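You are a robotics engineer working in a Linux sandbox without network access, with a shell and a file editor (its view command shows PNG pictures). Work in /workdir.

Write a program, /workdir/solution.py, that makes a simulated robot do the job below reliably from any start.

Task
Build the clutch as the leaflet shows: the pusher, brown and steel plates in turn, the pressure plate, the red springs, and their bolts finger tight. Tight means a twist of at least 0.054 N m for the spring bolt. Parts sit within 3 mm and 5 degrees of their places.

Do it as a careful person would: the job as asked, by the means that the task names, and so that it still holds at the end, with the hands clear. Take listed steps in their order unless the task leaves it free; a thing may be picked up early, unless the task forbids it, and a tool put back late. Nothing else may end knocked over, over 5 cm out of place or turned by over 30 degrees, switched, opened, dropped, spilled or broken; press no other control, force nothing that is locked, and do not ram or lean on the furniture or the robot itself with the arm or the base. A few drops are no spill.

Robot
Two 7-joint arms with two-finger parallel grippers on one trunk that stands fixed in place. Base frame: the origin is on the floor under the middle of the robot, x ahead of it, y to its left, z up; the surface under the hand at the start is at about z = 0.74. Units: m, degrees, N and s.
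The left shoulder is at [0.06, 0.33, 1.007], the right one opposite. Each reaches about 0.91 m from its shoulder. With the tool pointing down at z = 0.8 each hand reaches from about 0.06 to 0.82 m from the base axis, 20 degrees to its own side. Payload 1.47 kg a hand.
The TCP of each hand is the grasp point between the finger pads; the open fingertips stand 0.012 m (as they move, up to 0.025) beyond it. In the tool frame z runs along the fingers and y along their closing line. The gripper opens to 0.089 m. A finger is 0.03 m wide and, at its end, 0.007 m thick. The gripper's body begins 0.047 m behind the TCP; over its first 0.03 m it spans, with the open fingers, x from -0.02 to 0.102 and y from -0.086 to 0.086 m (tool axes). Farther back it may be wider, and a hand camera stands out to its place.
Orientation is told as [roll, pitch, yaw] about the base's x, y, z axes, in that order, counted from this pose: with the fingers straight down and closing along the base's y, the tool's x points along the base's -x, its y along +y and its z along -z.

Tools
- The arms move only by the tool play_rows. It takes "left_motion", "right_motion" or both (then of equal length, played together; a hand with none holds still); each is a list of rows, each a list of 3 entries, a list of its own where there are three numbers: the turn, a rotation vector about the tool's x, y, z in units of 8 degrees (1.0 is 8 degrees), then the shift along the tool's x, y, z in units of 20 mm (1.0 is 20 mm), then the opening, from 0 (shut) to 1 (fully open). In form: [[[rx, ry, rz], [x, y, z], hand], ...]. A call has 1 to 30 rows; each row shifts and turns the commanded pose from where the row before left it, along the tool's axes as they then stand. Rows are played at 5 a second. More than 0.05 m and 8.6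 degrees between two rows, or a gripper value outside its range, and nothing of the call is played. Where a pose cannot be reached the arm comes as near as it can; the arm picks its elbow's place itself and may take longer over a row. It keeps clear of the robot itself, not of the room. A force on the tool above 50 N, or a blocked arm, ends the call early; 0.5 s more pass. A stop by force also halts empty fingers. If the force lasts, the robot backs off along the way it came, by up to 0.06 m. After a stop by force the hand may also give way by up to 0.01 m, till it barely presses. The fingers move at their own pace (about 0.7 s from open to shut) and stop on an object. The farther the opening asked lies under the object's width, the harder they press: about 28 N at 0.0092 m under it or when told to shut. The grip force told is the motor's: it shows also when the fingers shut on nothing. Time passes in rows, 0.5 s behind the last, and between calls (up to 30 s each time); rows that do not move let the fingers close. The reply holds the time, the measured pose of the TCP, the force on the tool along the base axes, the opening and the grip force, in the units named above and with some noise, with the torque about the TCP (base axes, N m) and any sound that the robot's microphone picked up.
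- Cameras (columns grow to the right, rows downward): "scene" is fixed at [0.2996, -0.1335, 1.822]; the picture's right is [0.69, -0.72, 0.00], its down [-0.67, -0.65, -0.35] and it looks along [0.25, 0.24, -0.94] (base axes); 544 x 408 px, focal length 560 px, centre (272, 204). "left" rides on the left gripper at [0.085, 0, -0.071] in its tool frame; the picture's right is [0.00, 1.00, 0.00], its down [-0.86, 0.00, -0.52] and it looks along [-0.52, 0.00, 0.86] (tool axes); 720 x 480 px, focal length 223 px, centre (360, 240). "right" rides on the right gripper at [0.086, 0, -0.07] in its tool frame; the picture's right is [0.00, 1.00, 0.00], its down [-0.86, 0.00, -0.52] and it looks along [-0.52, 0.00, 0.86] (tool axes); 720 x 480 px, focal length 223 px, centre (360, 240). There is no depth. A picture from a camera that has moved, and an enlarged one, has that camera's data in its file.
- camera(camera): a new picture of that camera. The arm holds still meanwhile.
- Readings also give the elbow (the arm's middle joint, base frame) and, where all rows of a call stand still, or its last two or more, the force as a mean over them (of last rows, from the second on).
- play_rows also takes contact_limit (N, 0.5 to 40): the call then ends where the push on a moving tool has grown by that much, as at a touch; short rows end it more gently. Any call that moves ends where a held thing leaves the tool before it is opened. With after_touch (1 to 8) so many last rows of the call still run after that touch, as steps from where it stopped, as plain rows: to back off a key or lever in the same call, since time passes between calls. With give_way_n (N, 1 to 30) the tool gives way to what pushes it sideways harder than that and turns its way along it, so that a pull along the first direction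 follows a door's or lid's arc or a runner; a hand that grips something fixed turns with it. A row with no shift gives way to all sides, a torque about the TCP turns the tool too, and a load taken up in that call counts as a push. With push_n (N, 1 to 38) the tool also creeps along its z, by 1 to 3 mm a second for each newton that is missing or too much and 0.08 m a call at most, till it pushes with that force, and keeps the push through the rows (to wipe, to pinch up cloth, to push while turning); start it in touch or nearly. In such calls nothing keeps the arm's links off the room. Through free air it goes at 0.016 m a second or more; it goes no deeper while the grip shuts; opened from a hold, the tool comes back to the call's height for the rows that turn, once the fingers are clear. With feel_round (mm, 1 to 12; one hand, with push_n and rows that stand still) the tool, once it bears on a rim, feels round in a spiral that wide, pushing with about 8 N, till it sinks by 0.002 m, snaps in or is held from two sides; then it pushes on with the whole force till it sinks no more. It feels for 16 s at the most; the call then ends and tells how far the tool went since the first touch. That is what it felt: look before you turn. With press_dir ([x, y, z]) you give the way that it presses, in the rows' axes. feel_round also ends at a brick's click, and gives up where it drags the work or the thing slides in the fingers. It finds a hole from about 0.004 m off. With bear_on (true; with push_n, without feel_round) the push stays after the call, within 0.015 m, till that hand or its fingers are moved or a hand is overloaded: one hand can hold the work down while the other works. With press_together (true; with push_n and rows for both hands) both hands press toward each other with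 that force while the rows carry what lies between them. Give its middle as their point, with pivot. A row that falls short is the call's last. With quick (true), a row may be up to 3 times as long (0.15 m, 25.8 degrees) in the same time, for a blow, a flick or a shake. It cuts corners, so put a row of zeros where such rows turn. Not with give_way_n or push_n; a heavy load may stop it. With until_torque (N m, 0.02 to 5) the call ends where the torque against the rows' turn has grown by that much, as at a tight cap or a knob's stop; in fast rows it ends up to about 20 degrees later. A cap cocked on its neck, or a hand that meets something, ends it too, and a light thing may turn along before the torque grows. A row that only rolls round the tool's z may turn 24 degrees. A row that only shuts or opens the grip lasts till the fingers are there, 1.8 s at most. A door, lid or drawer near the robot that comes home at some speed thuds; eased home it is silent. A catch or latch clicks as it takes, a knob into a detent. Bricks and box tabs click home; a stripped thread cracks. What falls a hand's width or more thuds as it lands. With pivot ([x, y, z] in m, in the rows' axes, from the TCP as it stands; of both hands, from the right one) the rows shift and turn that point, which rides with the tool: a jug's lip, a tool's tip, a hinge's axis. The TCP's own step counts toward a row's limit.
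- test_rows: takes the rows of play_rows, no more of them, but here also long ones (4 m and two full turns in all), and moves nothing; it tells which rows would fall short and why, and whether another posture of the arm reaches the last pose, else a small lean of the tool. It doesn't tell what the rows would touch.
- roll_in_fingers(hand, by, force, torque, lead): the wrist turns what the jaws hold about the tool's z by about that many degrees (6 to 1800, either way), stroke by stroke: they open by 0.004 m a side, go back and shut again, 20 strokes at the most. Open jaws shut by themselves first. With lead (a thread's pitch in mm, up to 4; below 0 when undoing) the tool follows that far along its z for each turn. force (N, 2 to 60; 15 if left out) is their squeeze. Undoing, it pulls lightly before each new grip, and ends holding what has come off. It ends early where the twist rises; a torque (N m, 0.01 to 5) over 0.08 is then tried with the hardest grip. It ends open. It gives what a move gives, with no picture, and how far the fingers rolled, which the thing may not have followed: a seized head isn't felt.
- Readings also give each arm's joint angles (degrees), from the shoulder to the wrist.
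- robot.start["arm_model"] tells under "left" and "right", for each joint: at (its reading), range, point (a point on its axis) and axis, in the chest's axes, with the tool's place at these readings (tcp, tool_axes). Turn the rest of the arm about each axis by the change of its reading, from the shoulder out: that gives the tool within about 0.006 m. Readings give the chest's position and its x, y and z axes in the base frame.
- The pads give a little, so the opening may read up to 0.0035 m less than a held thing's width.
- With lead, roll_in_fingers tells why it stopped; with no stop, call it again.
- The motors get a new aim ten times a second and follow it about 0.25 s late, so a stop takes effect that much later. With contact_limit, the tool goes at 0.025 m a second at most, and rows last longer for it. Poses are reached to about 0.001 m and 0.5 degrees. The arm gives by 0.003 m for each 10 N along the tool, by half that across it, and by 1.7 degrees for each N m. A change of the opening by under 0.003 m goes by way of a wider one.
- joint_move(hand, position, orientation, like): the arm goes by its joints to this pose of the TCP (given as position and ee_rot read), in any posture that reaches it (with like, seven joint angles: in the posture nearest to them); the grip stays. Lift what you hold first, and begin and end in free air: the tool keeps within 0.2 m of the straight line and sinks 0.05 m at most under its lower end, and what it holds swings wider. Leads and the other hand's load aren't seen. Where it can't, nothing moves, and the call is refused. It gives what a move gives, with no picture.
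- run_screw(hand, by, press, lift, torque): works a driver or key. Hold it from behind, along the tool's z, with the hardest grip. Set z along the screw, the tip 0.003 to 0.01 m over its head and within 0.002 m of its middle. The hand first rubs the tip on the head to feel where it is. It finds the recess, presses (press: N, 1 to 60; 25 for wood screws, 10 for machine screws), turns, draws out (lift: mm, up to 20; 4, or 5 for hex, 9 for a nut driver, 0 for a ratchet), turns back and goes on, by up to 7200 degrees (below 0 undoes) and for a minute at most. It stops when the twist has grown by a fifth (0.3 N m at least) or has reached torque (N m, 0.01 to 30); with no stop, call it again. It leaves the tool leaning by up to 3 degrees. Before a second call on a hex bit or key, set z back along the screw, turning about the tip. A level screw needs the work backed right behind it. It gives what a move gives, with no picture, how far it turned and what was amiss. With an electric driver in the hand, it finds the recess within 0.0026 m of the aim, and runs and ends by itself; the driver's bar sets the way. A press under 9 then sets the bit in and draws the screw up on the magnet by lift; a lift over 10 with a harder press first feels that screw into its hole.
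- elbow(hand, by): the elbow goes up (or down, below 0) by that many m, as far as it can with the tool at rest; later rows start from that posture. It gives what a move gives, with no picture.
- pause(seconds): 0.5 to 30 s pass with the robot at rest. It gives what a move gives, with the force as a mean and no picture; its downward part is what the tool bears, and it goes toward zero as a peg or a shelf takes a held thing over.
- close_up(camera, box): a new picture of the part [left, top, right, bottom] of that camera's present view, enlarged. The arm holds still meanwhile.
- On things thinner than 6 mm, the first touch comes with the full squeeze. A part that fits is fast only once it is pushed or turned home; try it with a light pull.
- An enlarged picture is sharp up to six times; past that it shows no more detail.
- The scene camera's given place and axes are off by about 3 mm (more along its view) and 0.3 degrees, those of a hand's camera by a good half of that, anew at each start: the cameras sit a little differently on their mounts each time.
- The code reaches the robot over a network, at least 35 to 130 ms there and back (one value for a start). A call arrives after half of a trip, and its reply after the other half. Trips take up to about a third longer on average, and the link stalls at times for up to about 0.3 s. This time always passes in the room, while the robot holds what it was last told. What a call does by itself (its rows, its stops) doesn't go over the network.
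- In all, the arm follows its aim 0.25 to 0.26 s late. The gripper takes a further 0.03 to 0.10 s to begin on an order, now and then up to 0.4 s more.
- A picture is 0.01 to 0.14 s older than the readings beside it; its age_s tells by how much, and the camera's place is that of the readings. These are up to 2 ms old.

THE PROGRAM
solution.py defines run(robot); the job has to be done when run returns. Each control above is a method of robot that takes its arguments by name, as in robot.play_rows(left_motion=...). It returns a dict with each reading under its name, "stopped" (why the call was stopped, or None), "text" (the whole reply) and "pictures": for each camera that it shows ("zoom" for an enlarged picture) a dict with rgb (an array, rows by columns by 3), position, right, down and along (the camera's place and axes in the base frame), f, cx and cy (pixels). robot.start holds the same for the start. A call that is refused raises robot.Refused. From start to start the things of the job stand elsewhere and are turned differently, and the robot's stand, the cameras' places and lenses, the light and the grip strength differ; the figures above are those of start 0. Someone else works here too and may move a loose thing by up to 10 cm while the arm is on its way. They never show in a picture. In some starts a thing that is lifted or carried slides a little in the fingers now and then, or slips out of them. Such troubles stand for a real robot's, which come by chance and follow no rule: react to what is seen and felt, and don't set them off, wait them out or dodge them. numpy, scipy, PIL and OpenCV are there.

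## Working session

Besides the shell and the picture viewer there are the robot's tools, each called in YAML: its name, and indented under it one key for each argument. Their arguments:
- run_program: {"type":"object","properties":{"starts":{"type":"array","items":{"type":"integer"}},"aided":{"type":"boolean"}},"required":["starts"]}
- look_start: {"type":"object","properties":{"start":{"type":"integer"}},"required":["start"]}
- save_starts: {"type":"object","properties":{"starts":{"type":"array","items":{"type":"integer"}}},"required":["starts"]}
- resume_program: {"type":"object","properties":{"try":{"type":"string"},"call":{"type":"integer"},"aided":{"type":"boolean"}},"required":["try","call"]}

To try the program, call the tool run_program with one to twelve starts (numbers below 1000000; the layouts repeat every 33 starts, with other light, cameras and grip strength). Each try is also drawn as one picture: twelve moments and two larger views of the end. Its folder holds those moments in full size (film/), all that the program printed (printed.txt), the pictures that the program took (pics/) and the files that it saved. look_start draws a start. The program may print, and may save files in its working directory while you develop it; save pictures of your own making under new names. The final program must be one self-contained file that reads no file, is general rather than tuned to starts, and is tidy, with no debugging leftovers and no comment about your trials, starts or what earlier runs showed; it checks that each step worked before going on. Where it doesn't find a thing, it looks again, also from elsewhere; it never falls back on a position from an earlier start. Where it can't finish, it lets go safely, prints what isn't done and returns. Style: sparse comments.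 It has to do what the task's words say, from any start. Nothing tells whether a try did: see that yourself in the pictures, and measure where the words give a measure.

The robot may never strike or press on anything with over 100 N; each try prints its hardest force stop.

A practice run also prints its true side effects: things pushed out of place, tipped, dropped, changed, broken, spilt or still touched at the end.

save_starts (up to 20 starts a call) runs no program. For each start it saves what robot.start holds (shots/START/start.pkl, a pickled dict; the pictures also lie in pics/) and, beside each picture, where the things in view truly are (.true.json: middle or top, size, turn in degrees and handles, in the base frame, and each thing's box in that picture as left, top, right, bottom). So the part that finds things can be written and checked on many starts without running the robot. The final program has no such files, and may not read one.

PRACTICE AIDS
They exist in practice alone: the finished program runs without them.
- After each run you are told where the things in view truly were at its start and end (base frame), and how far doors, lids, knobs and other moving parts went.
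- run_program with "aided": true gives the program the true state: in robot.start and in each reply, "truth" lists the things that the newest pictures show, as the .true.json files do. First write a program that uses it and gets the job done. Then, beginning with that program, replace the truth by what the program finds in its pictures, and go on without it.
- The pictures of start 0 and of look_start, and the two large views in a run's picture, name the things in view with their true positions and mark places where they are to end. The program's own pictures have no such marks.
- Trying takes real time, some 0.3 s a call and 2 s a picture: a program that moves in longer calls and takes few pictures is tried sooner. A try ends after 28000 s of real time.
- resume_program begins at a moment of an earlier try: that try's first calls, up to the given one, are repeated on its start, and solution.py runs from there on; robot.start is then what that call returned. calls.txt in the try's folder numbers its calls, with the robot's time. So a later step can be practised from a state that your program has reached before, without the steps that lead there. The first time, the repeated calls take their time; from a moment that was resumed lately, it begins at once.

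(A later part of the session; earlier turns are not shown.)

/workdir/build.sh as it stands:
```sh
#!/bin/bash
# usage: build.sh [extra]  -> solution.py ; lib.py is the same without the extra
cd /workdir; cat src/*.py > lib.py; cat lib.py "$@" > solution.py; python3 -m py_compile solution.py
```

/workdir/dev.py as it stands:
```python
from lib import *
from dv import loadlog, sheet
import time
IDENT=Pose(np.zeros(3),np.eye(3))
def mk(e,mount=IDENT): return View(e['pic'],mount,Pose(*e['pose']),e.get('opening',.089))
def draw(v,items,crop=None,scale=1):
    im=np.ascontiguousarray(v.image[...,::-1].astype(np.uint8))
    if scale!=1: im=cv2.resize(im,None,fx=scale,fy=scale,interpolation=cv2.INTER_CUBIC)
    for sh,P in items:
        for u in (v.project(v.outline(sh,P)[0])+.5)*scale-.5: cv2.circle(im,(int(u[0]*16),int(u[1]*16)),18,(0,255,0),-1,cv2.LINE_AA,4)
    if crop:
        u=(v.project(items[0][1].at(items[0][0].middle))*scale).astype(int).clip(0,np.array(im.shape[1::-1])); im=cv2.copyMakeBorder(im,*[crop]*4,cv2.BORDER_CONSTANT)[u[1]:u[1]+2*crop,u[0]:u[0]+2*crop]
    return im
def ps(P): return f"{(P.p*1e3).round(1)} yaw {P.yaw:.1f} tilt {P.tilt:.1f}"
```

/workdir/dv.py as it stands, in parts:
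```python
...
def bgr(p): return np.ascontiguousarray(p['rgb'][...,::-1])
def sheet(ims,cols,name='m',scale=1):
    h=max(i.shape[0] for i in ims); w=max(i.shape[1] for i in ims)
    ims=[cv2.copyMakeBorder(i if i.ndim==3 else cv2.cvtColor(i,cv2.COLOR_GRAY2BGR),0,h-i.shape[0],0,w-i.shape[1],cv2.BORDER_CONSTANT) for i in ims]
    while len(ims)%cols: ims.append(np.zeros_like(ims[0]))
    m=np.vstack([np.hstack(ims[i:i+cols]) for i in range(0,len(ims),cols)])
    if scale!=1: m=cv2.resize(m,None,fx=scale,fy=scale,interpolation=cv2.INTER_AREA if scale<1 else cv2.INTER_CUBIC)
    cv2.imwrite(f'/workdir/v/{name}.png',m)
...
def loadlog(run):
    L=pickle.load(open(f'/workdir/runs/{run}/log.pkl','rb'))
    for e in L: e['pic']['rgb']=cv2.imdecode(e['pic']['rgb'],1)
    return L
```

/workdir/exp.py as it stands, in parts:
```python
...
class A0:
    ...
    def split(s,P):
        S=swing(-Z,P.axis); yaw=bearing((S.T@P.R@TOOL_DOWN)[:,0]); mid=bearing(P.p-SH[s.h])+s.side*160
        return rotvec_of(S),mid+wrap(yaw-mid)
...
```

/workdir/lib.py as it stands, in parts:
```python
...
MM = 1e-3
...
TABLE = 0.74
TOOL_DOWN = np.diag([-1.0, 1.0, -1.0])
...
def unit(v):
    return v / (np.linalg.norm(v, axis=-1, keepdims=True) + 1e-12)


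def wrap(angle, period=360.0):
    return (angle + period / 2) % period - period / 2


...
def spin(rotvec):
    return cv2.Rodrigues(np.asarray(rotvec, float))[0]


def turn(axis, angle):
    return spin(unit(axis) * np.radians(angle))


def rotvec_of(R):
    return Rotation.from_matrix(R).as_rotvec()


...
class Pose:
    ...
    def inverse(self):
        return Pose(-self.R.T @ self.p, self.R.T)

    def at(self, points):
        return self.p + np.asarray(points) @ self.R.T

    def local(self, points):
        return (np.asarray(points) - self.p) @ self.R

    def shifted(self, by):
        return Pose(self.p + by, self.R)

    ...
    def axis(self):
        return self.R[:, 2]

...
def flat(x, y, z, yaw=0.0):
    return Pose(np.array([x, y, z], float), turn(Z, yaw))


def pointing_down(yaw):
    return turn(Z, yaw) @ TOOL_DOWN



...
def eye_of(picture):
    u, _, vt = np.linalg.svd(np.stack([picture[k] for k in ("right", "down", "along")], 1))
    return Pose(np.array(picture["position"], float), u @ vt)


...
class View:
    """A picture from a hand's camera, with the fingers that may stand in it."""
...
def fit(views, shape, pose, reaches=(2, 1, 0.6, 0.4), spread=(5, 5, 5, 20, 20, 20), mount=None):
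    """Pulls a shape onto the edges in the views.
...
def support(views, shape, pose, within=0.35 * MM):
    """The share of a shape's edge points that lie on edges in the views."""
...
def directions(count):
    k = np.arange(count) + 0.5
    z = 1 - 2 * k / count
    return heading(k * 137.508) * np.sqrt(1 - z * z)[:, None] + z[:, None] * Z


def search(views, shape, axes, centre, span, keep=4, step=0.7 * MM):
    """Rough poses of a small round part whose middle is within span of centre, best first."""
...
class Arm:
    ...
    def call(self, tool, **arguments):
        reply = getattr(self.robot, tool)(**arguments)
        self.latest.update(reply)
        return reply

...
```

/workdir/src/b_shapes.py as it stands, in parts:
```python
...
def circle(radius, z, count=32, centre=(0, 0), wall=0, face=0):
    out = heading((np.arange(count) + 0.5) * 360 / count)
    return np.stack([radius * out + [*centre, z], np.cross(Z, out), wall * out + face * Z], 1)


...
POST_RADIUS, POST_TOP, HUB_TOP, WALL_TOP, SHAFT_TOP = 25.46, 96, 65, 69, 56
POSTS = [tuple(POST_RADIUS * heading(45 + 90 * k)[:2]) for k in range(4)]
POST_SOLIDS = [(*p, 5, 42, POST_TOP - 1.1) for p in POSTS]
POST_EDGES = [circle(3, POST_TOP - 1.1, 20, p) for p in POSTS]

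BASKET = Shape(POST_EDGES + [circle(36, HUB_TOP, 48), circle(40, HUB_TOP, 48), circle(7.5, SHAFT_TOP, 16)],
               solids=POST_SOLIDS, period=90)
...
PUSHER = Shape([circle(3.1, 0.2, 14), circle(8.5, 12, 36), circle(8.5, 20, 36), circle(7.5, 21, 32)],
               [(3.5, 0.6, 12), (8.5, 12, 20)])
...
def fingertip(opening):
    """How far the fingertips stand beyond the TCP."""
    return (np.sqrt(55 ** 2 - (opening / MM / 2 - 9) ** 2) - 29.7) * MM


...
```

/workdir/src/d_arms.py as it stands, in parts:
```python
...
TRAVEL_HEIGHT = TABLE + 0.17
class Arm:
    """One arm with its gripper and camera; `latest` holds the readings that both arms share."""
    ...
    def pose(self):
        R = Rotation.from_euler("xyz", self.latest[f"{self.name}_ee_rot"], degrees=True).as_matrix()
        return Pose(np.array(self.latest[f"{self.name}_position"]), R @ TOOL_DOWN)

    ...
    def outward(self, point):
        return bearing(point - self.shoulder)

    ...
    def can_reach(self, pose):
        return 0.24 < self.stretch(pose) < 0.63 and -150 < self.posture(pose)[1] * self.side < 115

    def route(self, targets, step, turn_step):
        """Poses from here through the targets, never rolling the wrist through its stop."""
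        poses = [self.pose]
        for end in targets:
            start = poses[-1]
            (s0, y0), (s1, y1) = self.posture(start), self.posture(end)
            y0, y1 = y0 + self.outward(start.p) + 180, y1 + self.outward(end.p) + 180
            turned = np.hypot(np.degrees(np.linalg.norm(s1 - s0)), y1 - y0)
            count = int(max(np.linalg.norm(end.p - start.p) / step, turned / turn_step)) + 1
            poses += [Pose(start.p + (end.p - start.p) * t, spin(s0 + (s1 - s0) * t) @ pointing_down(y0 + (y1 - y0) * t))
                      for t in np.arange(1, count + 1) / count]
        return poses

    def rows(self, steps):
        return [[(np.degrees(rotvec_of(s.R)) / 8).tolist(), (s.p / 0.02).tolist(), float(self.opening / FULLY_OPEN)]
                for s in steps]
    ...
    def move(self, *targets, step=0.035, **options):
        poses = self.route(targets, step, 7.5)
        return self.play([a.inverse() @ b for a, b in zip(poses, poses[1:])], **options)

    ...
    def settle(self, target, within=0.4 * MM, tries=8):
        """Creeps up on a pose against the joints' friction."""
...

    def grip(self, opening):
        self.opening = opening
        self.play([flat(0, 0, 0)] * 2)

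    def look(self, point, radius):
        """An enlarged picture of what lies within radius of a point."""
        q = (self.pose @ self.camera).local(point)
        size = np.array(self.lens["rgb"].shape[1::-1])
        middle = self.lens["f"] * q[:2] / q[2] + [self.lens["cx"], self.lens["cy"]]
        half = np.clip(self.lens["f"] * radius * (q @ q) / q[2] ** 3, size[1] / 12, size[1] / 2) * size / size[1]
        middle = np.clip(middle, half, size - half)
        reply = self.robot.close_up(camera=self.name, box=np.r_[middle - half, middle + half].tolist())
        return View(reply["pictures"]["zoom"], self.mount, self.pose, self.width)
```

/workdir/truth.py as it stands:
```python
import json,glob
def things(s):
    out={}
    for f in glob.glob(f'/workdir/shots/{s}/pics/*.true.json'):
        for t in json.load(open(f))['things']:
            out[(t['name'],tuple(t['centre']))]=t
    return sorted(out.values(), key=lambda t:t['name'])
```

```bash
cd /workdir; python3 - <<'E'
import re
s=open('src/b_shapes.py').read()
s=s.replace("POST_TOP - 1.1","POST_TOP - 1.5").replace("circle(36, HUB_TOP","circle(35.85, HUB_TOP")
open('src/b_shapes.py','w').write(s)
s=open('src/d_arms.py').read()
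s=s.replace('''    def route(self, targets, step, turn_step):
        """Poses from here through the targets, never rolling the wrist through its stop."""''','''    def route(self, targets, step, turn_step, ease=False):
        """Poses from here through the targets, never rolling the wrist through its stop."""''')
s=s.replace('''            count = int(max(np.linalg.norm(end.p - start.p) / step, turned / turn_step)) + 1
            poses += [Pose(start.p + (end.p - start.p) * t, spin(s0 + (s1 - s0) * t) @ pointing_down(y0 + (y1 - y0) * t))
                      for t in np.arange(1, count + 1) / count]
''','''            count = int(max(np.linalg.norm(end.p - start.p) / step, turned / turn_step)) + 1
            shares = np.arange(1, count + 1) / count
            if ease and end is targets[-1]:
                shares = np.r_[shares[:-1], 1 - np.array([0.4, 0.1, 0, 0]) / count]
            poses += [Pose(start.p + (end.p - start.p) * t, spin(s0 + (s1 - s0) * t) @ pointing_down(y0 + (y1 - y0) * t))
                      for t in shares]
''')
s=s.replace("poses = self.route(targets, step, 7.5)","poses = self.route(targets, step, 7.5, ease=not options)")
s=s.replace('''        return View(reply["pictures"]["zoom"], self.mount, self.pose, self.width)''','''        picture = reply["pictures"]["zoom"]
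        return View(picture, self.mount, eye_of(picture) @ self.camera.inverse(), self.width)''')
open('src/d_arms.py','w').write(s)
E
cat > xh.py <<'E'

import pickle,time,os
LOG=[]
def instrument(robot,A,latest):
    class R:
        def __getattr__(s,n):
            if n!='close_up': return getattr(robot,n)
            def cu(**k):
                r=robot.close_up(**k); p=dict(r['pictures']['zoom']); p['rgb']=cv2.imencode('.png',p['rgb'])[1]; a=A[k['camera']]
                T=eye_of(p)@a.camera.inverse(); latest['truth']=r.get('truth')
                LOG.append(dict(tag=latest.get('tag'),hand=a.name,pic=p,pose=(T.p,T.R),opening=a.width,mount=(a.mount.p,a.mount.R),truth=r.get('truth'))); return r
            return cu
    for a in A.values(): a.robot=R()
def ps(P): return f"{(P.p*1e3).round(1)} yaw {P.yaw:.1f} tilt {P.tilt:.1f}"
PARK={'left':Pose(np.array([.36,.42,1.08]),pointing_down(170)),'right':Pose(np.array([.36,-.38,1.08]),pointing_down(-170))}
def calib(a,B):
    c=B.at([0,0,.073]); out=a.outward(c); V=[]
    for dy,pt,lean in ((160,(.086,0,.20),0),(160,(.05,.06,.11),0),(160,(.05,-.06,.11),0),(160,(0,0,.11),30),(250,(.04,0,.11),0),(70,(.04,0,.11),0),(70,(.11,0,.12),0)):
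        R=pointing_down(out+a.side*dy)@turn(Y,lean); a.move(Pose(c-R@pt,R)); V.append(a.look(c,.05))
    B,a.mount=fit(V,BASKET,B,(4,3,2,1.2,.7,.5),(5,5,.5,.01,.01,5),a.mount)
    print(a.name,ps(B),(a.mount.p*1e3).round(1),round(support(V,BASKET,B),2)); return B
def up(a,z=TRAVEL_HEIGHT):
    P=a.pose
    if P.p[2]<z: a.move(P.shifted(Z*(z-P.p[2])))
def goto(a,T,z=TRAVEL_HEIGHT):
    P=a.pose; a.move(P.shifted(Z*max(0,z-P.p[2])),T.shifted(Z*max(0,z-T.p[2])),T)
def small(a,c,shape):
    out=a.outward(c); V=[]
    for lean in (0,10,20,30):
        R=pointing_down(out+180)@turn(Y,lean); P=[Pose(c-R@s,R) for s in ((.055,.08,.14),(.12,0,.14),(.055,-.08,.14))]
        if all(a.can_reach(q) for q in P): break
    for q in P: goto(a,q.shifted(Z*max(0,.885-q.p[2])),.885); V.append(a.look(c,.025))
    res=[fit(V,shape,P,(1.2,.8,.5,.3)) for P in search(V,shape,directions(200),c,np.array([.006]*3))]
    P=max(res,key=lambda P:support(V,shape,P)); print('part',ps(P),round(support(V,shape,P),2)); return P
def setup(robot):
    latest=dict(robot.start); A={h:Arm(robot,h,latest) for h in ('left','right')}; instrument(robot,A,latest)
    T=robot.start['truth']
    for h in A: A[h].move(PARK[h])
    t=[t for t in T if t['name']=='clutch basket'][0]
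    return latest,A,T,flat(*t['centre'][:2],TABLE+.0004,t['yaw'])
def near_yaw(a,p,yaw,period):
    nat=a.outward(p)+180-a.side*20; return nat+wrap(yaw-nat,period)
def st(a,s=''): print('  ',s,'tcp',(a.pose.p*1e3).round(1),'tip',round((a.pose.p[2]-fingertip(a.width))*1e3,1),'w',round(a.width*1e3,1),'F',a.force)
def dump(): pickle.dump(LOG,open('log.pkl','wb'))
E
cat > exp2.py <<'E'
def run(robot):
    try: go(robot)
    finally: dump()
def go(robot):
    latest,A,T,B=setup(robot); a=A['left']; B=calib(a,B)
    # empty probes
    for w,ang in ((.016,12),(.0185,12),(.0185,9),(.0185,15),(.0185,-12)):
        a.grip(w); R=pointing_down(near_yaw(a,B.p,B.yaw,90)+ang); H=Pose(np.r_[B.p[:2],.842+.0253],R)
        goto(a,H,.88); a.settle(H,.0003); s=a.move(H.shifted(-Z*.042),step=.004,contact_limit=3); st(a,f'probe {w} {ang} {s} {((a.pose.p-H.p)*1e3).round(1)[:2]}'); a.move(H)
    up(a); a.grip(.03)
    c=np.array([t for t in T if t['name']=='clutch pusher'][0]['centre']); P=small(a,c,PUSHER)
    R=pointing_down(a.outward(c)+100); G=Pose(np.r_[P.at([0,0,.016])[:2],TABLE+.0135+.0253],R)
    goto(a,G.shifted(Z*.025)); a.move(G,contact_limit=4); a.settle(G); st(a,'at grasp'); a.grip(0); st(a,'gripped')
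    g=Pose(a.pose.local(P.p)*[1,0,1],np.diag([-1.,1,-1])); up(a); st(a,'lifted'); latest['tag']='hand'
    v=a.look(a.pose.at(g.p),.02); Q=fit([v],PUSHER,v.tool@g,(1.5,1,.5,.3),(2,.3,2,1,8,.01)); g2=v.tool.inverse()@Q
    print('in hand',(g.p*1e3).round(1),(g2.p*1e3).round(1),g2.axis.round(3),support([v],PUSHER,Q))
    R=pointing_down(near_yaw(a,B.p,B.yaw,90)+12); H=Pose(B.at([0,0,.056+.032])-R@g2.p,R)
    goto(a,H); a.settle(H); latest['tag']='hover'; v=a.look(B.at([0,0,.073]),.05); B2=fit([v],BASKET,B,(1.5,1,.5),(3,3,.1,.01,.01,3)); print(ps(B2),support([v],BASKET,B2))
    H=Pose(B2.at([0,0,.056+.032])-R@g2.p,R); a.settle(H,.0003); st(a,'hover')
    s=a.move(H.shifted(-Z*.04),step=.004,contact_limit=5); st(a,f'down {s} {((a.pose.p-H.p)*1e3).round(1)}')
    a.look(B.at([0,0,.06]),.03); a.grip(.0188); st(a,'opened'); s=a.move(H,step=.005); st(a,s)
    up(a); a.grip(.05); a.look(B.at([0,0,.06]),.04)
E
./build.sh xh.py exp2.py
```

```text
(no output)
```

run_program:
  starts: [0]
  aided: true

```text
start 0: the program ran to its end; ended at 125 s after 88 calls; force stops 0; side effects: none; picture: runs/012_start0/film.png
truly, at the start (base frame, m): clutch basket middle [0.465, 0.119, 0.788], turned 180.0 degrees; friction plate middle [0.421, 0.454, 0.761], turned -69.0 degrees; friction plate middle [0.472, 0.324, 0.761], turned -60.0 degrees; friction plate middle [0.552, 0.505, 0.761], turned -83.0 degrees; friction plate middle [0.603, 0.374, 0.761], turned -64.0 degrees; steel plate middle [0.504, -0.086, 0.761], turned -81.0 degrees; steel plate middle [0.51, -0.226, 0.761], turned -92.0 degrees; steel plate middle [0.644, -0.08, 0.761], turned -76.0 degrees; pressure plate middle [0.65, -0.22, 0.771], turned -78.0 degrees; clutch pusher middle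 [0.758, 0.352, 0.751], turned -86.0 degrees; clutch spring middle [0.582, 0.091, 0.753], turned 64.0 degrees; clutch spring middle [0.676, 0.036, 0.761], turned 126.0 degrees; clutch spring middle [0.757, -0.027, 0.753], turned 117.0 degrees; clutch spring middle [0.585, 0.038, 0.753], turned 5.0 degrees; spring bolt middle [0.702, 0.071, 0.758], turned -115.0 degrees; spring bolt middle [0.698, 0.18, 0.76], turned -160.0 degrees
truly, at the end (base frame, m): clutch basket middle [0.463, 0.12, 0.788], turned 179.0 degrees; friction plate middle [0.421, 0.454, 0.761], turned -69.0 degrees; friction plate middle [0.472, 0.324, 0.761], turned -60.0 degrees; friction plate middle [0.552, 0.505, 0.761], turned -83.0 degrees; friction plate middle [0.603, 0.374, 0.761], turned -64.0 degrees; steel plate middle [0.504, -0.086, 0.761], turned -81.0 degrees; steel plate middle [0.51, -0.226, 0.761], turned -92.0 degrees; steel plate middle [0.644, -0.08, 0.761], turned -76.0 degrees; pressure plate middle [0.65, -0.22, 0.771], turned -78.0 degrees; clutch pusher middle [0.467, 0.12, 0.802], turned -128.0 degrees; clutch spring middle [0.582, 0.091, 0.753], turned 64.0 degrees; clutch spring middle [0.676, 0.036, 0.761], turned 126.0 degrees; clutch spring middle [0.757, -0.027, 0.753], turned 117.0 degrees; clutch spring middle [0.585, 0.038, 0.753], turned 5.0 degrees; spring bolt middle [0.702, 0.071, 0.758], turned -115.0 degrees; spring bolt middle [0.698, 0.18, 0.76], turned -160.0 degrees
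left [464.2 119.5 740.4] yaw 179.9 tilt 0.0 [ 0.9 -0.7 -3.5] 0.81
   probe 0.016 12 stopped in row 8 (left hand): the force on the tool changed by as much as was asked; the commanded pose now lies on the row's line, as far along as the tool got [-0.2 -0.4] tcp [464.  119.1 843.6] tip 818.3 w 15.8 F [ 0.4 -1.7  0. ]
   probe 0.0185 12 stopped in row 8 (left hand): the force on the tool changed by as much as was asked; the commanded pose now lies on the row's line, as far along as the tool got [ 0.3 -1.1] tcp [464.5 118.4 842.1] tip 816.8 w 17.4 F [ 4.8 -2.2 -3.7]
   probe 0.0185 9 stopped in row 3 (left hand): the force on the tool changed by as much as was asked; the commanded pose now lies on the row's line, as far along as the tool got [0.4 0.3] tcp [464.6 119.8 860.8] tip 835.5 w 18.3 F [0.8 0.4 0.1]
   probe 0.0185 15 stopped in row 7 (left hand): the force on the tool changed by as much as was asked; the commanded pose now lies on the row's line, as far along as the tool got [ 0.8 -0.6] tcp [465.  118.9 847.4] tip 822.1 w 18.3 F [ 0.5 -1.6 -0.3]
   probe 0.0185 -12 stopped in row 9 (left hand): the force on the tool changed by as much as was asked; the commanded pose now lies on the row's line, as far along as the tool got [-0.1 -1.4] tcp [464.1 118.1 840. ] tip 814.7 w 17.9 F [-0.2 -2.   2.6]
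part [758.8 353.4 739.1] yaw -0.2 tilt 5.7 0.64
   at grasp tcp [757.1 353.  778.7] tip 753.8 w 30.4 F [-0.5  0.1  0.9]
   gripped tcp [757.1 353.  778.9] tip 753.6 w 16.8 F [ 0.7 -0.1 -0.1]
   lifted tcp [757.9 354.3 909.4] tip 884.1 w 16.8 F [ 0.4  0.  -0.1]
in hand [-0.  -0.  39.8] [ 0.6  0.2 40.8] [ 0.013  0.003 -1.   ] 0.7781821580832642
[464.  119.7 740.4] yaw 179.8 tilt 0.0 0.7624663681664448
   hover tcp [464.4 120.4 869.1] tip 843.8 w 16.8 F [ 0.1  0.3 -0.3]
   down stopped in row 10 (left hand): the force on the tool changed by as much as was asked; the commanded pose now lies on the row's line, as far along as the tool got [ -0.2  -1.4 -34. ] tcp [463.9 119.  835.2] tip 809.9 w 16.8 F [ 1.2 -2.7 -6. ]
   opened tcp [463.8 118.9 835.1] tip 809.8 w 16.8 F [-1.  -1.3 -0.9]
   None tcp [464.1 121.6 872.5] tip 847.2 w 18.4 F [0.3 0.2 0. ]
```

```bash
cd /workdir; cat > t6.py <<'E'
from dev import *
import sys
from dv import bgr
L=loadlog(sys.argv[1]); idx=[int(i) for i in sys.argv[2].split(',')] if ',' in sys.argv[2] else range(-int(sys.argv[2]),0)
sheet([bgr(L[i]['pic']) for i in idx],int(sys.argv[3]) if len(sys.argv)>3 else 2,'b',float(sys.argv[4]) if len(sys.argv)>4 else 1)
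E
python3 t6.py 012_start0 4
```

```text
(no output)
```

View /workdir/v/b.png

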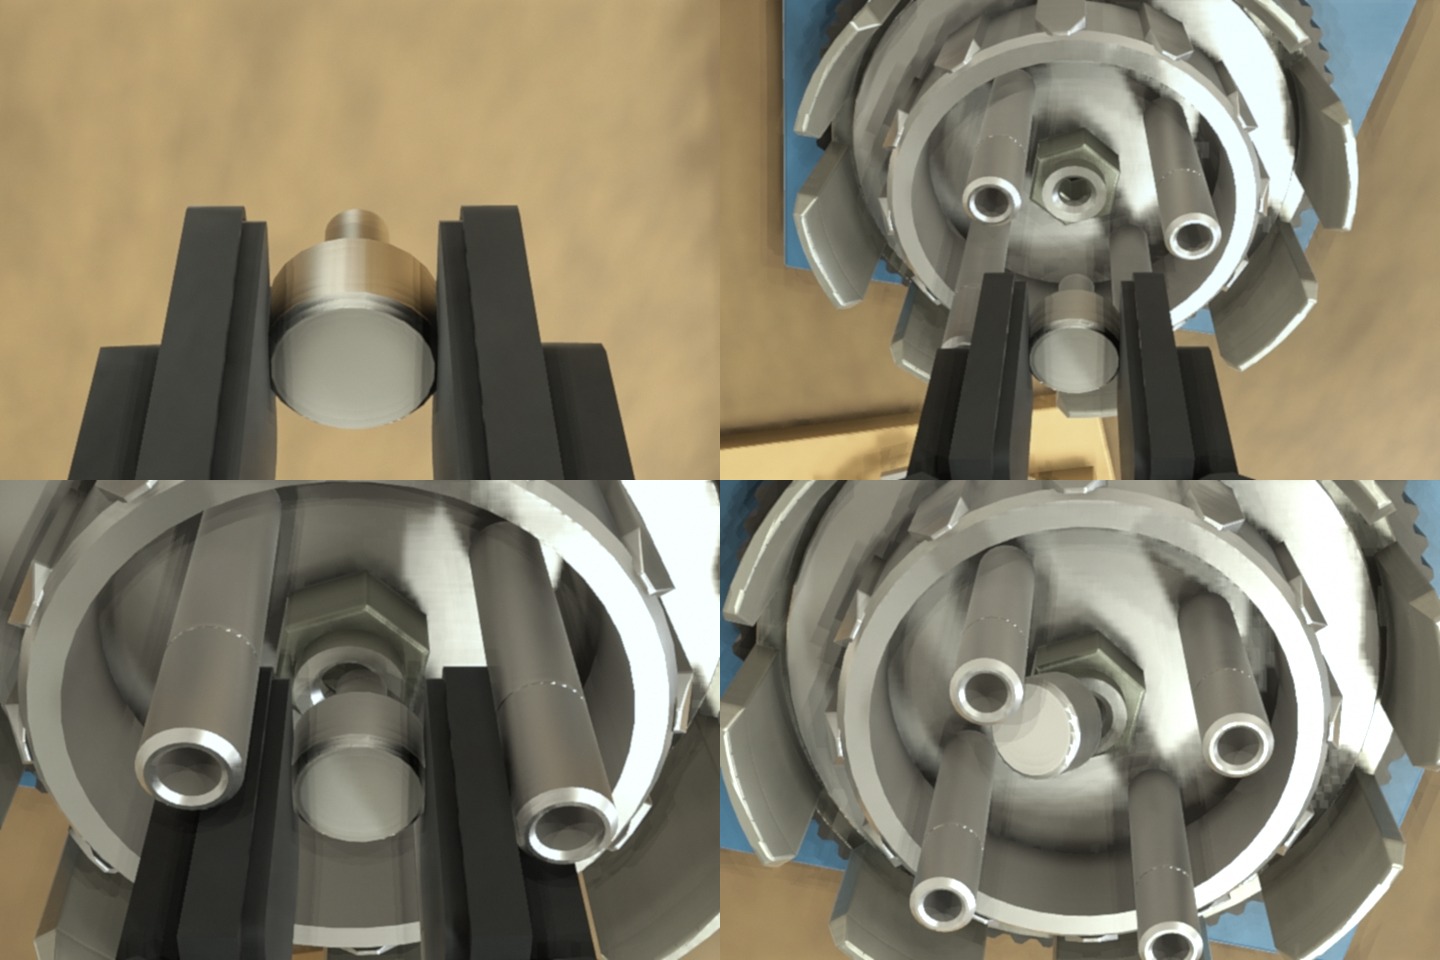

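```bash
cd /workdir; python3 - <<'E'
s=open('src/d_arms.py').read()
s=s.replace('''    def grip(self, opening):''','''    def slide(self, start, end, stride=5 * MM, limit=6):
        """Goes along a line in short strokes, steering back onto it after each; False if it met something."""
        way, length = unit(end.p - start.p), np.linalg.norm(end.p - start.p)
        for _ in range(int(length / stride) + 4):
            here = self.pose
            left = (end.p - here.p) @ way
            if left < 0.6 * MM:
                break
            step = way * min(left, stride) + 0.6 * (end.p - here.p - left * way)
            if self.play([Pose(here.R.T @ step, np.eye(3))], contact_limit=limit):
                return False
        return True

    def grip(self, opening):''')
open('src/d_arms.py','w').write(s)
E
cat > exp2.py <<'E'
def run(robot):
    try: go(robot)
    finally: dump()
def go(robot):
    latest,A,T,B=setup(robot); a=A['left']; B=calib(a,B)
    pl=a.play; ref=[None]
    def play(*x,**k):
        s=pl(*x,**k)
        if ref[0] is not None: print('     ',((a.pose.p-ref[0].p)*1e3).round(1),a.force,round(a.width*1e3,1),np.degrees(rotvec_of(a.pose.R@ref[0].R.T)).round(1),bool(s))
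        return s
    a.play=play
    a.grip(.03)
    c=np.array([t for t in T if t['name']=='clutch pusher'][0]['centre']); P=small(a,c,PUSHER)
    R=pointing_down(a.outward(c)+100); G=Pose(np.r_[P.at([0,0,.016])[:2],TABLE+.0145+.0253],R)
    goto(a,G.shifted(Z*.025)); ref[0]=G; a.slide(G.shifted(Z*.025),G,8*MM); ref[0]=None; st(a,'at grasp'); a.grip(0); st(a,'gripped')
    g=Pose(a.pose.local(np.r_[P.at([0,0,.016])[:2],TABLE])*[1,0,1],np.diag([-1.,1,-1])); up(a); st(a,'lifted'); latest['tag']='hand'
    v=a.look(a.pose.at(g.p),.02); Q=fit([v],PUSHER,v.tool@g,(1.5,1,.5,.3),(.5,.3,.5,1,8,.01)); g2=v.tool.inverse()@Q
    print('in hand',(g.p*1e3).round(1),(g2.p*1e3).round(1),g2.axis.round(3),support([v],PUSHER,Q))
    R=pointing_down(near_yaw(a,B.p,B.yaw,90)+13); H=Pose(B.at([0,0,.056+.042])-R@g2.p,R)
    goto(a,H); latest['tag']='hover'; v=a.look(B.at([0,0,.073]),.05); B2=fit([v],BASKET,B,(1.5,1,.5),(3,3,.1,.01,.01,3)); print(ps(B2),support([v],BASKET,B2))
    H=Pose(B2.at([0,0,.056+.042])-R@g2.p,R); a.settle(H,.0008); st(a,'hover'); E=H.shifted(-Z*.049); ref[0]=E
    if latest['left_position'] and robot.start['left_position'][0]>.45:
        a.slide(H,E,limit=8)
    else:
        a.slide(H,H.shifted(-Z*.016),limit=8); a.play([flat(0,0,0)]*14,push_n=6,give_way_n=1)
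    st(a,'down'); a.look(B.at([0,0,.06]),.03); a.grip(.0195); st(a,'opened'); a.slide(E,H,8*MM,15); st(a); ref[0]=None
    up(a); a.grip(.05); a.look(B.at([0,0,.06]),.04)
E
./build.sh xh.py exp2.py; python3 - <<'E'
from truth import things
for s in range(33):
    print(s,[(t['centre'],t['tilt']) for t in things(s) if t['name']=='clutch pusher'][:1],end='; ')
E
```

```text
0 [([0.758, 0.352, 0.751], 0)]; 1 [([0.759, 0.012, 0.751], 0)]; 2 [([0.757, -0.152, 0.751], 0)]; 3 [([0.591, -0.072, 0.751], 0)]; 4 [([0.642, 0.06, 0.765], 0)]; 5 [([0.626, 0.121, 0.751], 0)]; 6 [([0.759, -0.217, 0.751], 0)]; 7 [([0.755, -0.182, 0.751], 0)]; 8 [([0.678, 0.093, 0.758], 0)]; 9 [([0.709, 0.202, 0.751], 0)]; 10 [([0.684, 0.165, 0.758], 0)]; 11 [([0.664, 0.092, 0.758], 0)]; 12 [([0.626, 0.035, 0.751], 0)]; 13 [([0.684, -0.069, 0.758], 0)]; 14 [([0.761, 0.353, 0.751], 0)]; 15 [([0.68, 0.139, 0.758], 0)]; 16 [([0.758, -0.086, 0.751], 0)]; 17 [([0.757, -0.069, 0.751], 0)]; 18 [([0.432, -0.025, 0.751], 0)]; 19 [([0.807, -0.017, 0.751], 0)]; 20 [([0.428, -0.175, 0.751], 0)]; 21 [([0.768, -0.062, 0.75], 180)]; 22 [([0.751, 0.079, 0.751], 0)]; 23 [([0.758, 0.218, 0.751], 0)]; 24 [([0.429, -0.131, 0.751], 0)]; 25 [([0.756, -0.126, 0.751], 0)]; 26 [([0.425, -0.124, 0.751], 0)]; 27 [([0.672, 0.126, 0.758], 0)]; 28 [([0.596, 0.048, 0.75], 180)]; 29 [([0.686, 0.041, 0.758], 0)]; 30 [([0.692, 0.01, 0.764], 0)]; 31 [([0.755, 0.096, 0.747], 66)]; 32 [([0.659, -0.017, 0.758], 0)]; 
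```

run_program:
  starts: [0,14]
  aided: true

```text
start 0: the program ran to its end; ended at 79 s after 55 calls; force stops 0; side effects: none; picture: runs/013_start0/film.png
truly, at the start (base frame, m): clutch basket middle [0.465, 0.119, 0.788], turned 180.0 degrees; friction plate middle [0.421, 0.454, 0.761], turned -69.0 degrees; friction plate middle [0.472, 0.324, 0.761], turned -60.0 degrees; friction plate middle [0.552, 0.505, 0.761], turned -83.0 degrees; friction plate middle [0.603, 0.374, 0.761], turned -64.0 degrees; steel plate middle [0.504, -0.086, 0.761], turned -81.0 degrees; steel plate middle [0.51, -0.226, 0.761], turned -92.0 degrees; steel plate middle [0.644, -0.08, 0.761], turned -76.0 degrees; pressure plate middle [0.65, -0.22, 0.771], turned -78.0 degrees; clutch pusher middle [0.758, 0.352, 0.751], turned -86.0 degrees; clutch spring middle [0.582, 0.091, 0.753], turned 64.0 degrees; clutch spring middle [0.676, 0.036, 0.761], turned 126.0 degrees; clutch spring middle [0.757, -0.027, 0.753], turned 117.0 degrees; clutch spring middle [0.585, 0.038, 0.753], turned 5.0 degrees; spring bolt middle [0.702, 0.071, 0.758], turned -115.0 degrees; spring bolt middle [0.698, 0.18, 0.76], turned -160.0 degrees
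truly, at the end (base frame, m): clutch basket middle [0.465, 0.119, 0.788], turned -180.0 degrees; friction plate middle [0.421, 0.454, 0.761], turned -69.0 degrees; friction plate middle [0.472, 0.324, 0.761], turned -60.0 degrees; friction plate middle [0.552, 0.505, 0.761], turned -83.0 degrees; friction plate middle [0.603, 0.374, 0.761], turned -64.0 degrees; steel plate middle [0.504, -0.086, 0.761], turned -81.0 degrees; steel plate middle [0.51, -0.226, 0.761], turned -92.0 degrees; steel plate middle [0.644, -0.08, 0.761], turned -76.0 degrees; pressure plate middle [0.65, -0.22, 0.771], turned -78.0 degrees; clutch pusher middle [0.465, 0.119, 0.796], turned -94.0 degrees; clutch spring middle [0.582, 0.091, 0.753], turned 64.0 degrees; clutch spring middle [0.676, 0.036, 0.761], turned 126.0 degrees; clutch spring middle [0.757, -0.027, 0.753], turned 117.0 degrees; clutch spring middle [0.585, 0.038, 0.753], turned 5.0 degrees; spring bolt middle [0.702, 0.071, 0.758], turned -115.0 degrees; spring bolt middle [0.698, 0.18, 0.76], turned -160.0 degrees
left [464.1 119.5 740.3] yaw 179.9 tilt 0.0 [ 0.8 -0.6 -3.5] 0.8
part [755.9 355.1 740.3] yaw -0.1 tilt 7.3 0.6
      [ 0.7  0.6 17.2] [-0.8 -0.6 -0.9] 29.8 [-0.1 -0.1 -0.1] False
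      [0.7 0.3 9.1] [ 0.2  0.4 -0.4] 29.8 [-0.1 -0.1 -0.1] False
      [-0.4  0.1  0.8] [-0.6  0.  -0.2] 29.8 [-0.1 -0.1 -0.1] False
      [ 0.2 -0.2  0.3] [ 0.  -0.5 -0.8] 29.8 [-0.1 -0.2 -0.1] False
   at grasp tcp [756.9 353.  780.1] tip 755.1 w 29.8 F [ 0.  -0.5 -0.8]
   gripped tcp [756.8 353.1 780. ] tip 754.7 w 16.9 F [ 0.1 -0.1  0.5]
   lifted tcp [756.7 352.4 910. ] tip 884.7 w 16.9 F [-0.8  0.7 -1. ]
in hand [-0.2  0.  40. ] [-0.9  0.1 40. ] [ 0.063  0.003 -0.998] 0.2905509684547037
[464.6 119.3 740.4] yaw 179.9 tilt 0.0 0.7608132284276606
   hover tcp [464.3 118.8 877.8] tip 852.5 w 16.9 F [-0.1  0.3 -0.2]
      [ 0.  -0.  43.1] [ 0.5 -0.5 -0.1] 16.9 [ 0.1  0.2 -0.1] False
      [ 0.5  0.1 38.7] [-0.4 -0.3 -0.2] 16.9 [-0.   0.2 -0.1] False
      [ 0.8 -0.  33.5] [-0.2 -0.2 -0.2] 16.9 [ 0.1  0.2 -0.1] False
      [ 0.9 -0.4 28.2] [-0.2  0.1 -1.1] 16.9 [-0.   0.2 -0.1] False
      [-1.2 -0.  23. ] [-0.2  0.8 -0.8] 16.9 [ 0.1  0.2 -0.1] False
      [ 0.3 -0.2 18.1] [-0.1  0.9 -0.7] 16.9 [-0.   0.2 -0.1] False
      [ 0.   0.2 13.3] [ 0.5 -0.2 -0.5] 16.9 [-0.   0.2 -0.1] False
      [-0.1 -0.2  8.5] [-0.8 -0.5 -0.1] 16.9 [ 0.1  0.2 -0.1] False
      [ 0.4 -0.4  6.7] [-1.3  0.8  5.2] 16.9 [ 0.   0.  -0.3] False
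      [ 0.3 -0.3  6.6] [-0.6  0.6  0.4] 16.9 [-0.1 -0.1 -0.3] True
   down tcp [465.2 118.1 835.9] tip 810.6 w 16.9 F [-0.6  0.6  0.4]
      [-0.7 -0.5  6.5] [-1.3 -1.8 -0.6] 17.1 [-0.1 -0.1 -0.4] False
   opened tcp [464.2 117.9 835.8] tip 810.5 w 17.1 F [-1.3 -1.8 -0.6]
      [-0.2 -0.3 11.9] [ 1.1 -2.2 -4.5] 17.8 [ 0.1  0.  -0.2] False
      [ 0.   0.9 22.4] [-0.2  1.5 -0.7] 18.6 [ 0.1 -0.1  0.2] False
      [ 0.9 -0.5 30.6] [ 1.1  0.7 -0.7] 19.1 [ 0.  -0.2  0.1] False
      [ 0.   0.4 38.3] [ 0.3  0.4 -0.2] 19.1 [ 0.  -0.1  0.1] False
      [-0.2  0.4 46.3] [-0.3  0.6  0.9] 19.1 [ 0.  -0.1  0.1] False
      [ 0.2 -0.3 48.5] [ 1.1 -0.1  0.2] 19.1 [ 0.  -0.1  0.1] False
    tcp [465.1 118.1 877.8] tip 852.5 w 19.1 F [ 1.1 -0.1  0.2]

start 14: the program ran to its end; ended at 78 s after 49 calls; force stops 0; side effects: none; picture: runs/013_start14/film.png
truly, at the start (base frame, m): clutch basket middle [0.528, 0.06, 0.788], turned -90.0 degrees; friction plate middle [0.523, 0.385, 0.761], turned -90.0 degrees; friction plate middle [0.523, 0.245, 0.761], turned -81.0 degrees; friction plate middle [0.663, 0.385, 0.761], turned -104.0 degrees; friction plate middle [0.663, 0.245, 0.761], turned -85.0 degrees; steel plate middle [0.543, -0.126, 0.761], turned -80.0 degrees; steel plate middle [0.551, -0.266, 0.761], turned -91.0 degrees; steel plate middle [0.683, -0.119, 0.761], turned -75.0 degrees; pressure plate middle [0.691, -0.258, 0.771], turned -77.0 degrees; clutch pusher middle [0.761, 0.353, 0.751], turned 121.0 degrees; clutch spring middle [0.767, 0.308, 0.753], turned -75.0 degrees; clutch spring middle [0.408, 0.107, 0.753], turned -98.0 degrees; clutch spring middle [0.615, 0.085, 0.753], turned 41.0 degrees; clutch spring middle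 [0.622, 0.138, 0.753], turned 97.0 degrees; spring bolt middle [0.427, 0.191, 0.752], turned -50.0 degrees; spring bolt middle [0.678, 0.079, 0.76], turned -10.0 degrees
truly, at the end (base frame, m): clutch basket middle [0.528, 0.061, 0.788], turned -90.0 degrees; friction plate middle [0.523, 0.385, 0.761], turned -90.0 degrees; friction plate middle [0.523, 0.245, 0.761], turned -81.0 degrees; friction plate middle [0.663, 0.385, 0.761], turned -104.0 degrees; friction plate middle [0.663, 0.245, 0.761], turned -85.0 degrees; steel plate middle [0.543, -0.126, 0.761], turned -80.0 degrees; steel plate middle [0.551, -0.266, 0.761], turned -91.0 degrees; steel plate middle [0.683, -0.119, 0.761], turned -75.0 degrees; pressure plate middle [0.691, -0.258, 0.771], turned -77.0 degrees; clutch pusher middle [0.528, 0.061, 0.796], turned 117.0 degrees; clutch spring middle [0.767, 0.308, 0.753], turned -75.0 degrees; clutch spring middle [0.408, 0.107, 0.753], turned -98.0 degrees; clutch spring middle [0.615, 0.086, 0.753], turned 49.0 degrees; clutch spring middle [0.622, 0.138, 0.753], turned 97.0 degrees; spring bolt middle [0.427, 0.191, 0.752], turned -50.0 degrees; spring bolt middle [0.678, 0.079, 0.76], turned -10.0 degrees
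left [527.8  61.4 740.4] yaw -89.9 tilt 0.0 [-0.3 -0.3  2.4] 0.86
part [760.8 354.4 739.1] yaw -0.0 tilt 0.3 0.77
      [-0.6  0.3 18.6] [-0.2  0.   0.1] 29.6 [0.  0.  0.2] False
      [ 0.   0.2 11.1] [ 0.3 -0.5  0.4] 29.6 [ 0.  -0.1  0.2] False
      [-0.1  0.3  2.7] [-0.1 -0.1 -0.7] 29.6 [0.  0.  0.2] False
      [-0.2  0.2  0.4] [ 0.2 -0.8 -0.4] 29.6 [0.  0.  0.2] False
   at grasp tcp [760.5 354.7 780.2] tip 755.2 w 29.6 F [ 0.2 -0.8 -0.4]
   gripped tcp [760.4 354.7 780.1] tip 754.8 w 16.9 F [0.1 0.1 0.1]
   lifted tcp [761.2 353.6 909.8] tip 884.5 w 16.9 F [-0.1 -0.8  0.2]
in hand [ 0.3 -0.  40.1] [-0.3  0.  40.3] [ 0.076  0.004 -0.997] 0.3293524266507418
[527.8  61.1 740.4] yaw -89.8 tilt 0.0 0.8514582380877626
   hover tcp [528.1  61.6 878.6] tip 853.3 w 16.9 F [ 0.1  1.  -0.1]
      [-0.3 -0.  44.5] [ 0.1 -0.5  0.5] 16.9 [ 0.1 -0.1 -0.6] False
      [ 0.   0.3 38.9] [-0.9  0.  -0.4] 16.9 [ 0.  -0.1 -0.6] False
      [ 0.1  0.1 33.5] [ 0.2  0.3 -1. ] 16.9 [ 0.1 -0.1 -0.6] False
      [-0.3 -1.4  6.4] [-0.2 -1.4  2.2] 16.9 [ 0.1 -0.2 -0.3] False
   down tcp [527.6  59.4 836. ] tip 810.7 w 16.9 F [-0.2 -1.4  2.2]
      [-0.7 -1.6  6. ] [-2.   0.4  4.2] 16.9 [ 0.3 -0.2 -0.5] False
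   opened tcp [527.2  59.2 835.6] tip 810.3 w 16.9 F [-2.   0.4  4.2]
      [-0.9 -1.5  6.8] [ 4.5 -5.8 -7.8] 17.2 [ 0.2  0.  -0.4] False
      [ 0.   0.9 19.3] [-1.3 -0.3 -1.4] 19.2 [ 0.1  0.  -0.2] False
      [ 0.1  0.8 27.3] [-1.1 -0.6 -1.1] 19.2 [ 0.1 -0.1 -0.2] False
      [ 0.9  0.8 36.9] [-0.7 -0.6  0.3] 19.5 [ 0.2 -0.3 -0.3] False
      [-0.6 -0.1 44.3] [ 0.1  0.1 -0.6] 19.5 [ 0.1 -0.2 -0.3] False
      [ 0.2  0.4 49.1] [-0.9 -0.3 -0.2] 19.5 [ 0.1 -0.2 -0.3] False
    tcp [528.1  61.2 878.7] tip 853.4 w 19.5 F [-0.9 -0.3 -0.2]
```

```bash
cd /workdir; cat > t7.py <<'E'
from dev import *
ims=[]
for r in ('012_start0','013_start0','013_start14'):
    L=loadlog(r); e=[e for e in L if e['tag']=='hand'][0]; v=mk(e,Pose(*e['mount']))
    g=Pose(np.array([0,0,.040]),TOOL_DOWN)
    for sp in ((.5,.3,.5,1,8,.01),(3,.3,3,1,8,.01)):
        Q=fit([v],PUSHER,v.tool@g,(1.5,1,.5,.3),sp); g2=v.tool.inverse()@Q
        print(r,(g2.p*1e3).round(1),g2.axis.round(3),round(support([v],PUSHER,Q),2)); ims.append(draw(v,[(PUSHER,Q)],300,2))
sheet(ims[0::2]+ims[1::2],3,'b')
E
cat src/*.py > lib.py; python3 t7.py
```

```text
012_start0 [ 0.3  0.1 40.6] [ 0.03   0.005 -1.   ] 0.73
012_start0 [ 0.5  0.2 40.8] [ 0.013  0.003 -1.   ] 0.78
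013_start0 [-1.5  0.1 40. ] [ 0.153  0.005 -0.988] 0.4
013_start0 [ 0.8  0.2 41.8] [ 0.01   0.003 -1.   ] 0.86
013_start14 [-0.9  0.  40.1] [ 0.106  0.003 -0.994] 0.32
013_start14 [-0.1  0.3 42.1] [ 0.009  0.01  -1.   ] 0.4
```

View /workdir/v/b.png

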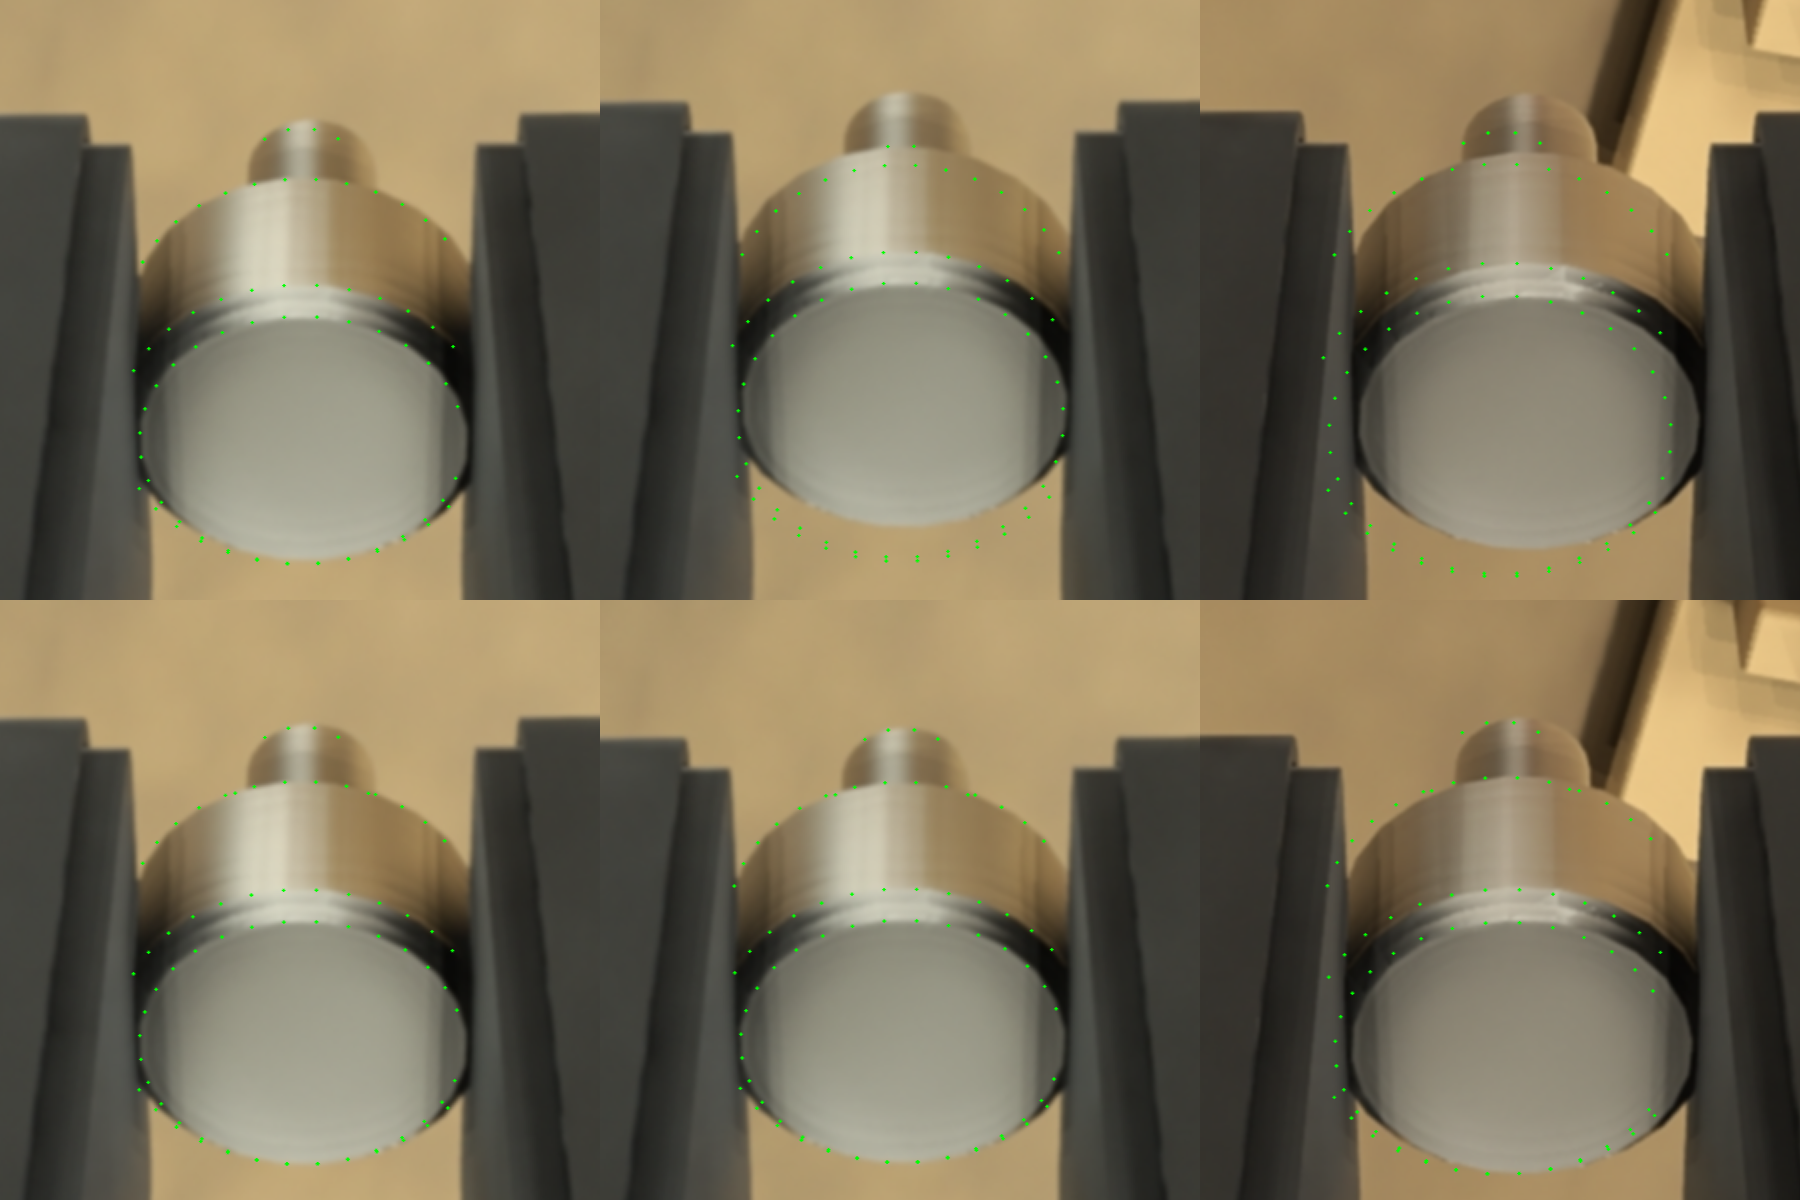

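```bash
cd /workdir; cat > exp3.py <<'E'
def run(robot):
    try: go(robot)
    finally: dump()
def go(robot):
    latest,A,T,B0=setup(robot)
    for h in ('right','left'):
        a=A[h]; latest['tag']='basket'; B=calib(a,B0); latest['tag']='fingers'
        goto(a,Pose(np.array([.30,a.side*.2,.9]),pointing_down(180)))
        for w in (.06,.04,.017,0,.017):
            a.grip(w); a.call('pause',seconds=.5); a.look(a.pose.at([.01,0,.015]),w/2+.008)
        a.grip(.0)
        H=Pose(np.r_[B.at([0,0,0])[:2],.842+.0253],pointing_down(near_yaw(a,B.p,B.yaw,90)+45))
        a.grip(.0); P=H.shifted(B.R@[.018,.018,0]); goto(a,P,.88); a.slide(P,P.shifted(-Z*.01),1*MM,2); st(a,'post top'); up(a)
        if h=='right': a.move(PARK[h])
    if robot.start['left_position'][0]<.45: return
    for ang in (9,11,13,15):
        latest['tag']='hover'; H=Pose(np.r_[B.p[:2],.842+.0253],pointing_down(near_yaw(a,B.p,B.yaw,90)+ang)); goto(a,H,.87)
        B=fit([a.look(B.at([0,0,.073]),.05)],BASKET,B,(2,1.5,1,.5),(3,3,.1,.01,.01,3))
        H=Pose(np.r_[B.p[:2],.842+.0253],pointing_down(near_yaw(a,B.p,B.yaw,90)+ang)); a.settle(H); row=[]
        for tip in (831,824,818,812,806,800):
            a.grip(.012); E=Pose(np.r_[B.p[:2],tip*MM+.0253],H.R); ok=a.slide(a.pose if 0 else H,E,limit=4); a.settle(E,.0004,3)
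            a.grip(.021); a.call('pause',seconds=.5); row.append((tip,round(a.width*1e3,1),round(latest['left_grasp_force']),round(wrap(a.pose.yaw-B.yaw,90),1)))
            if not ok: break
        a.grip(.012); a.slide(E,H,10*MM,10); print(ang,ps(B),row)
E
./build.sh xh.py exp3.py
```

```text
(no output)
```

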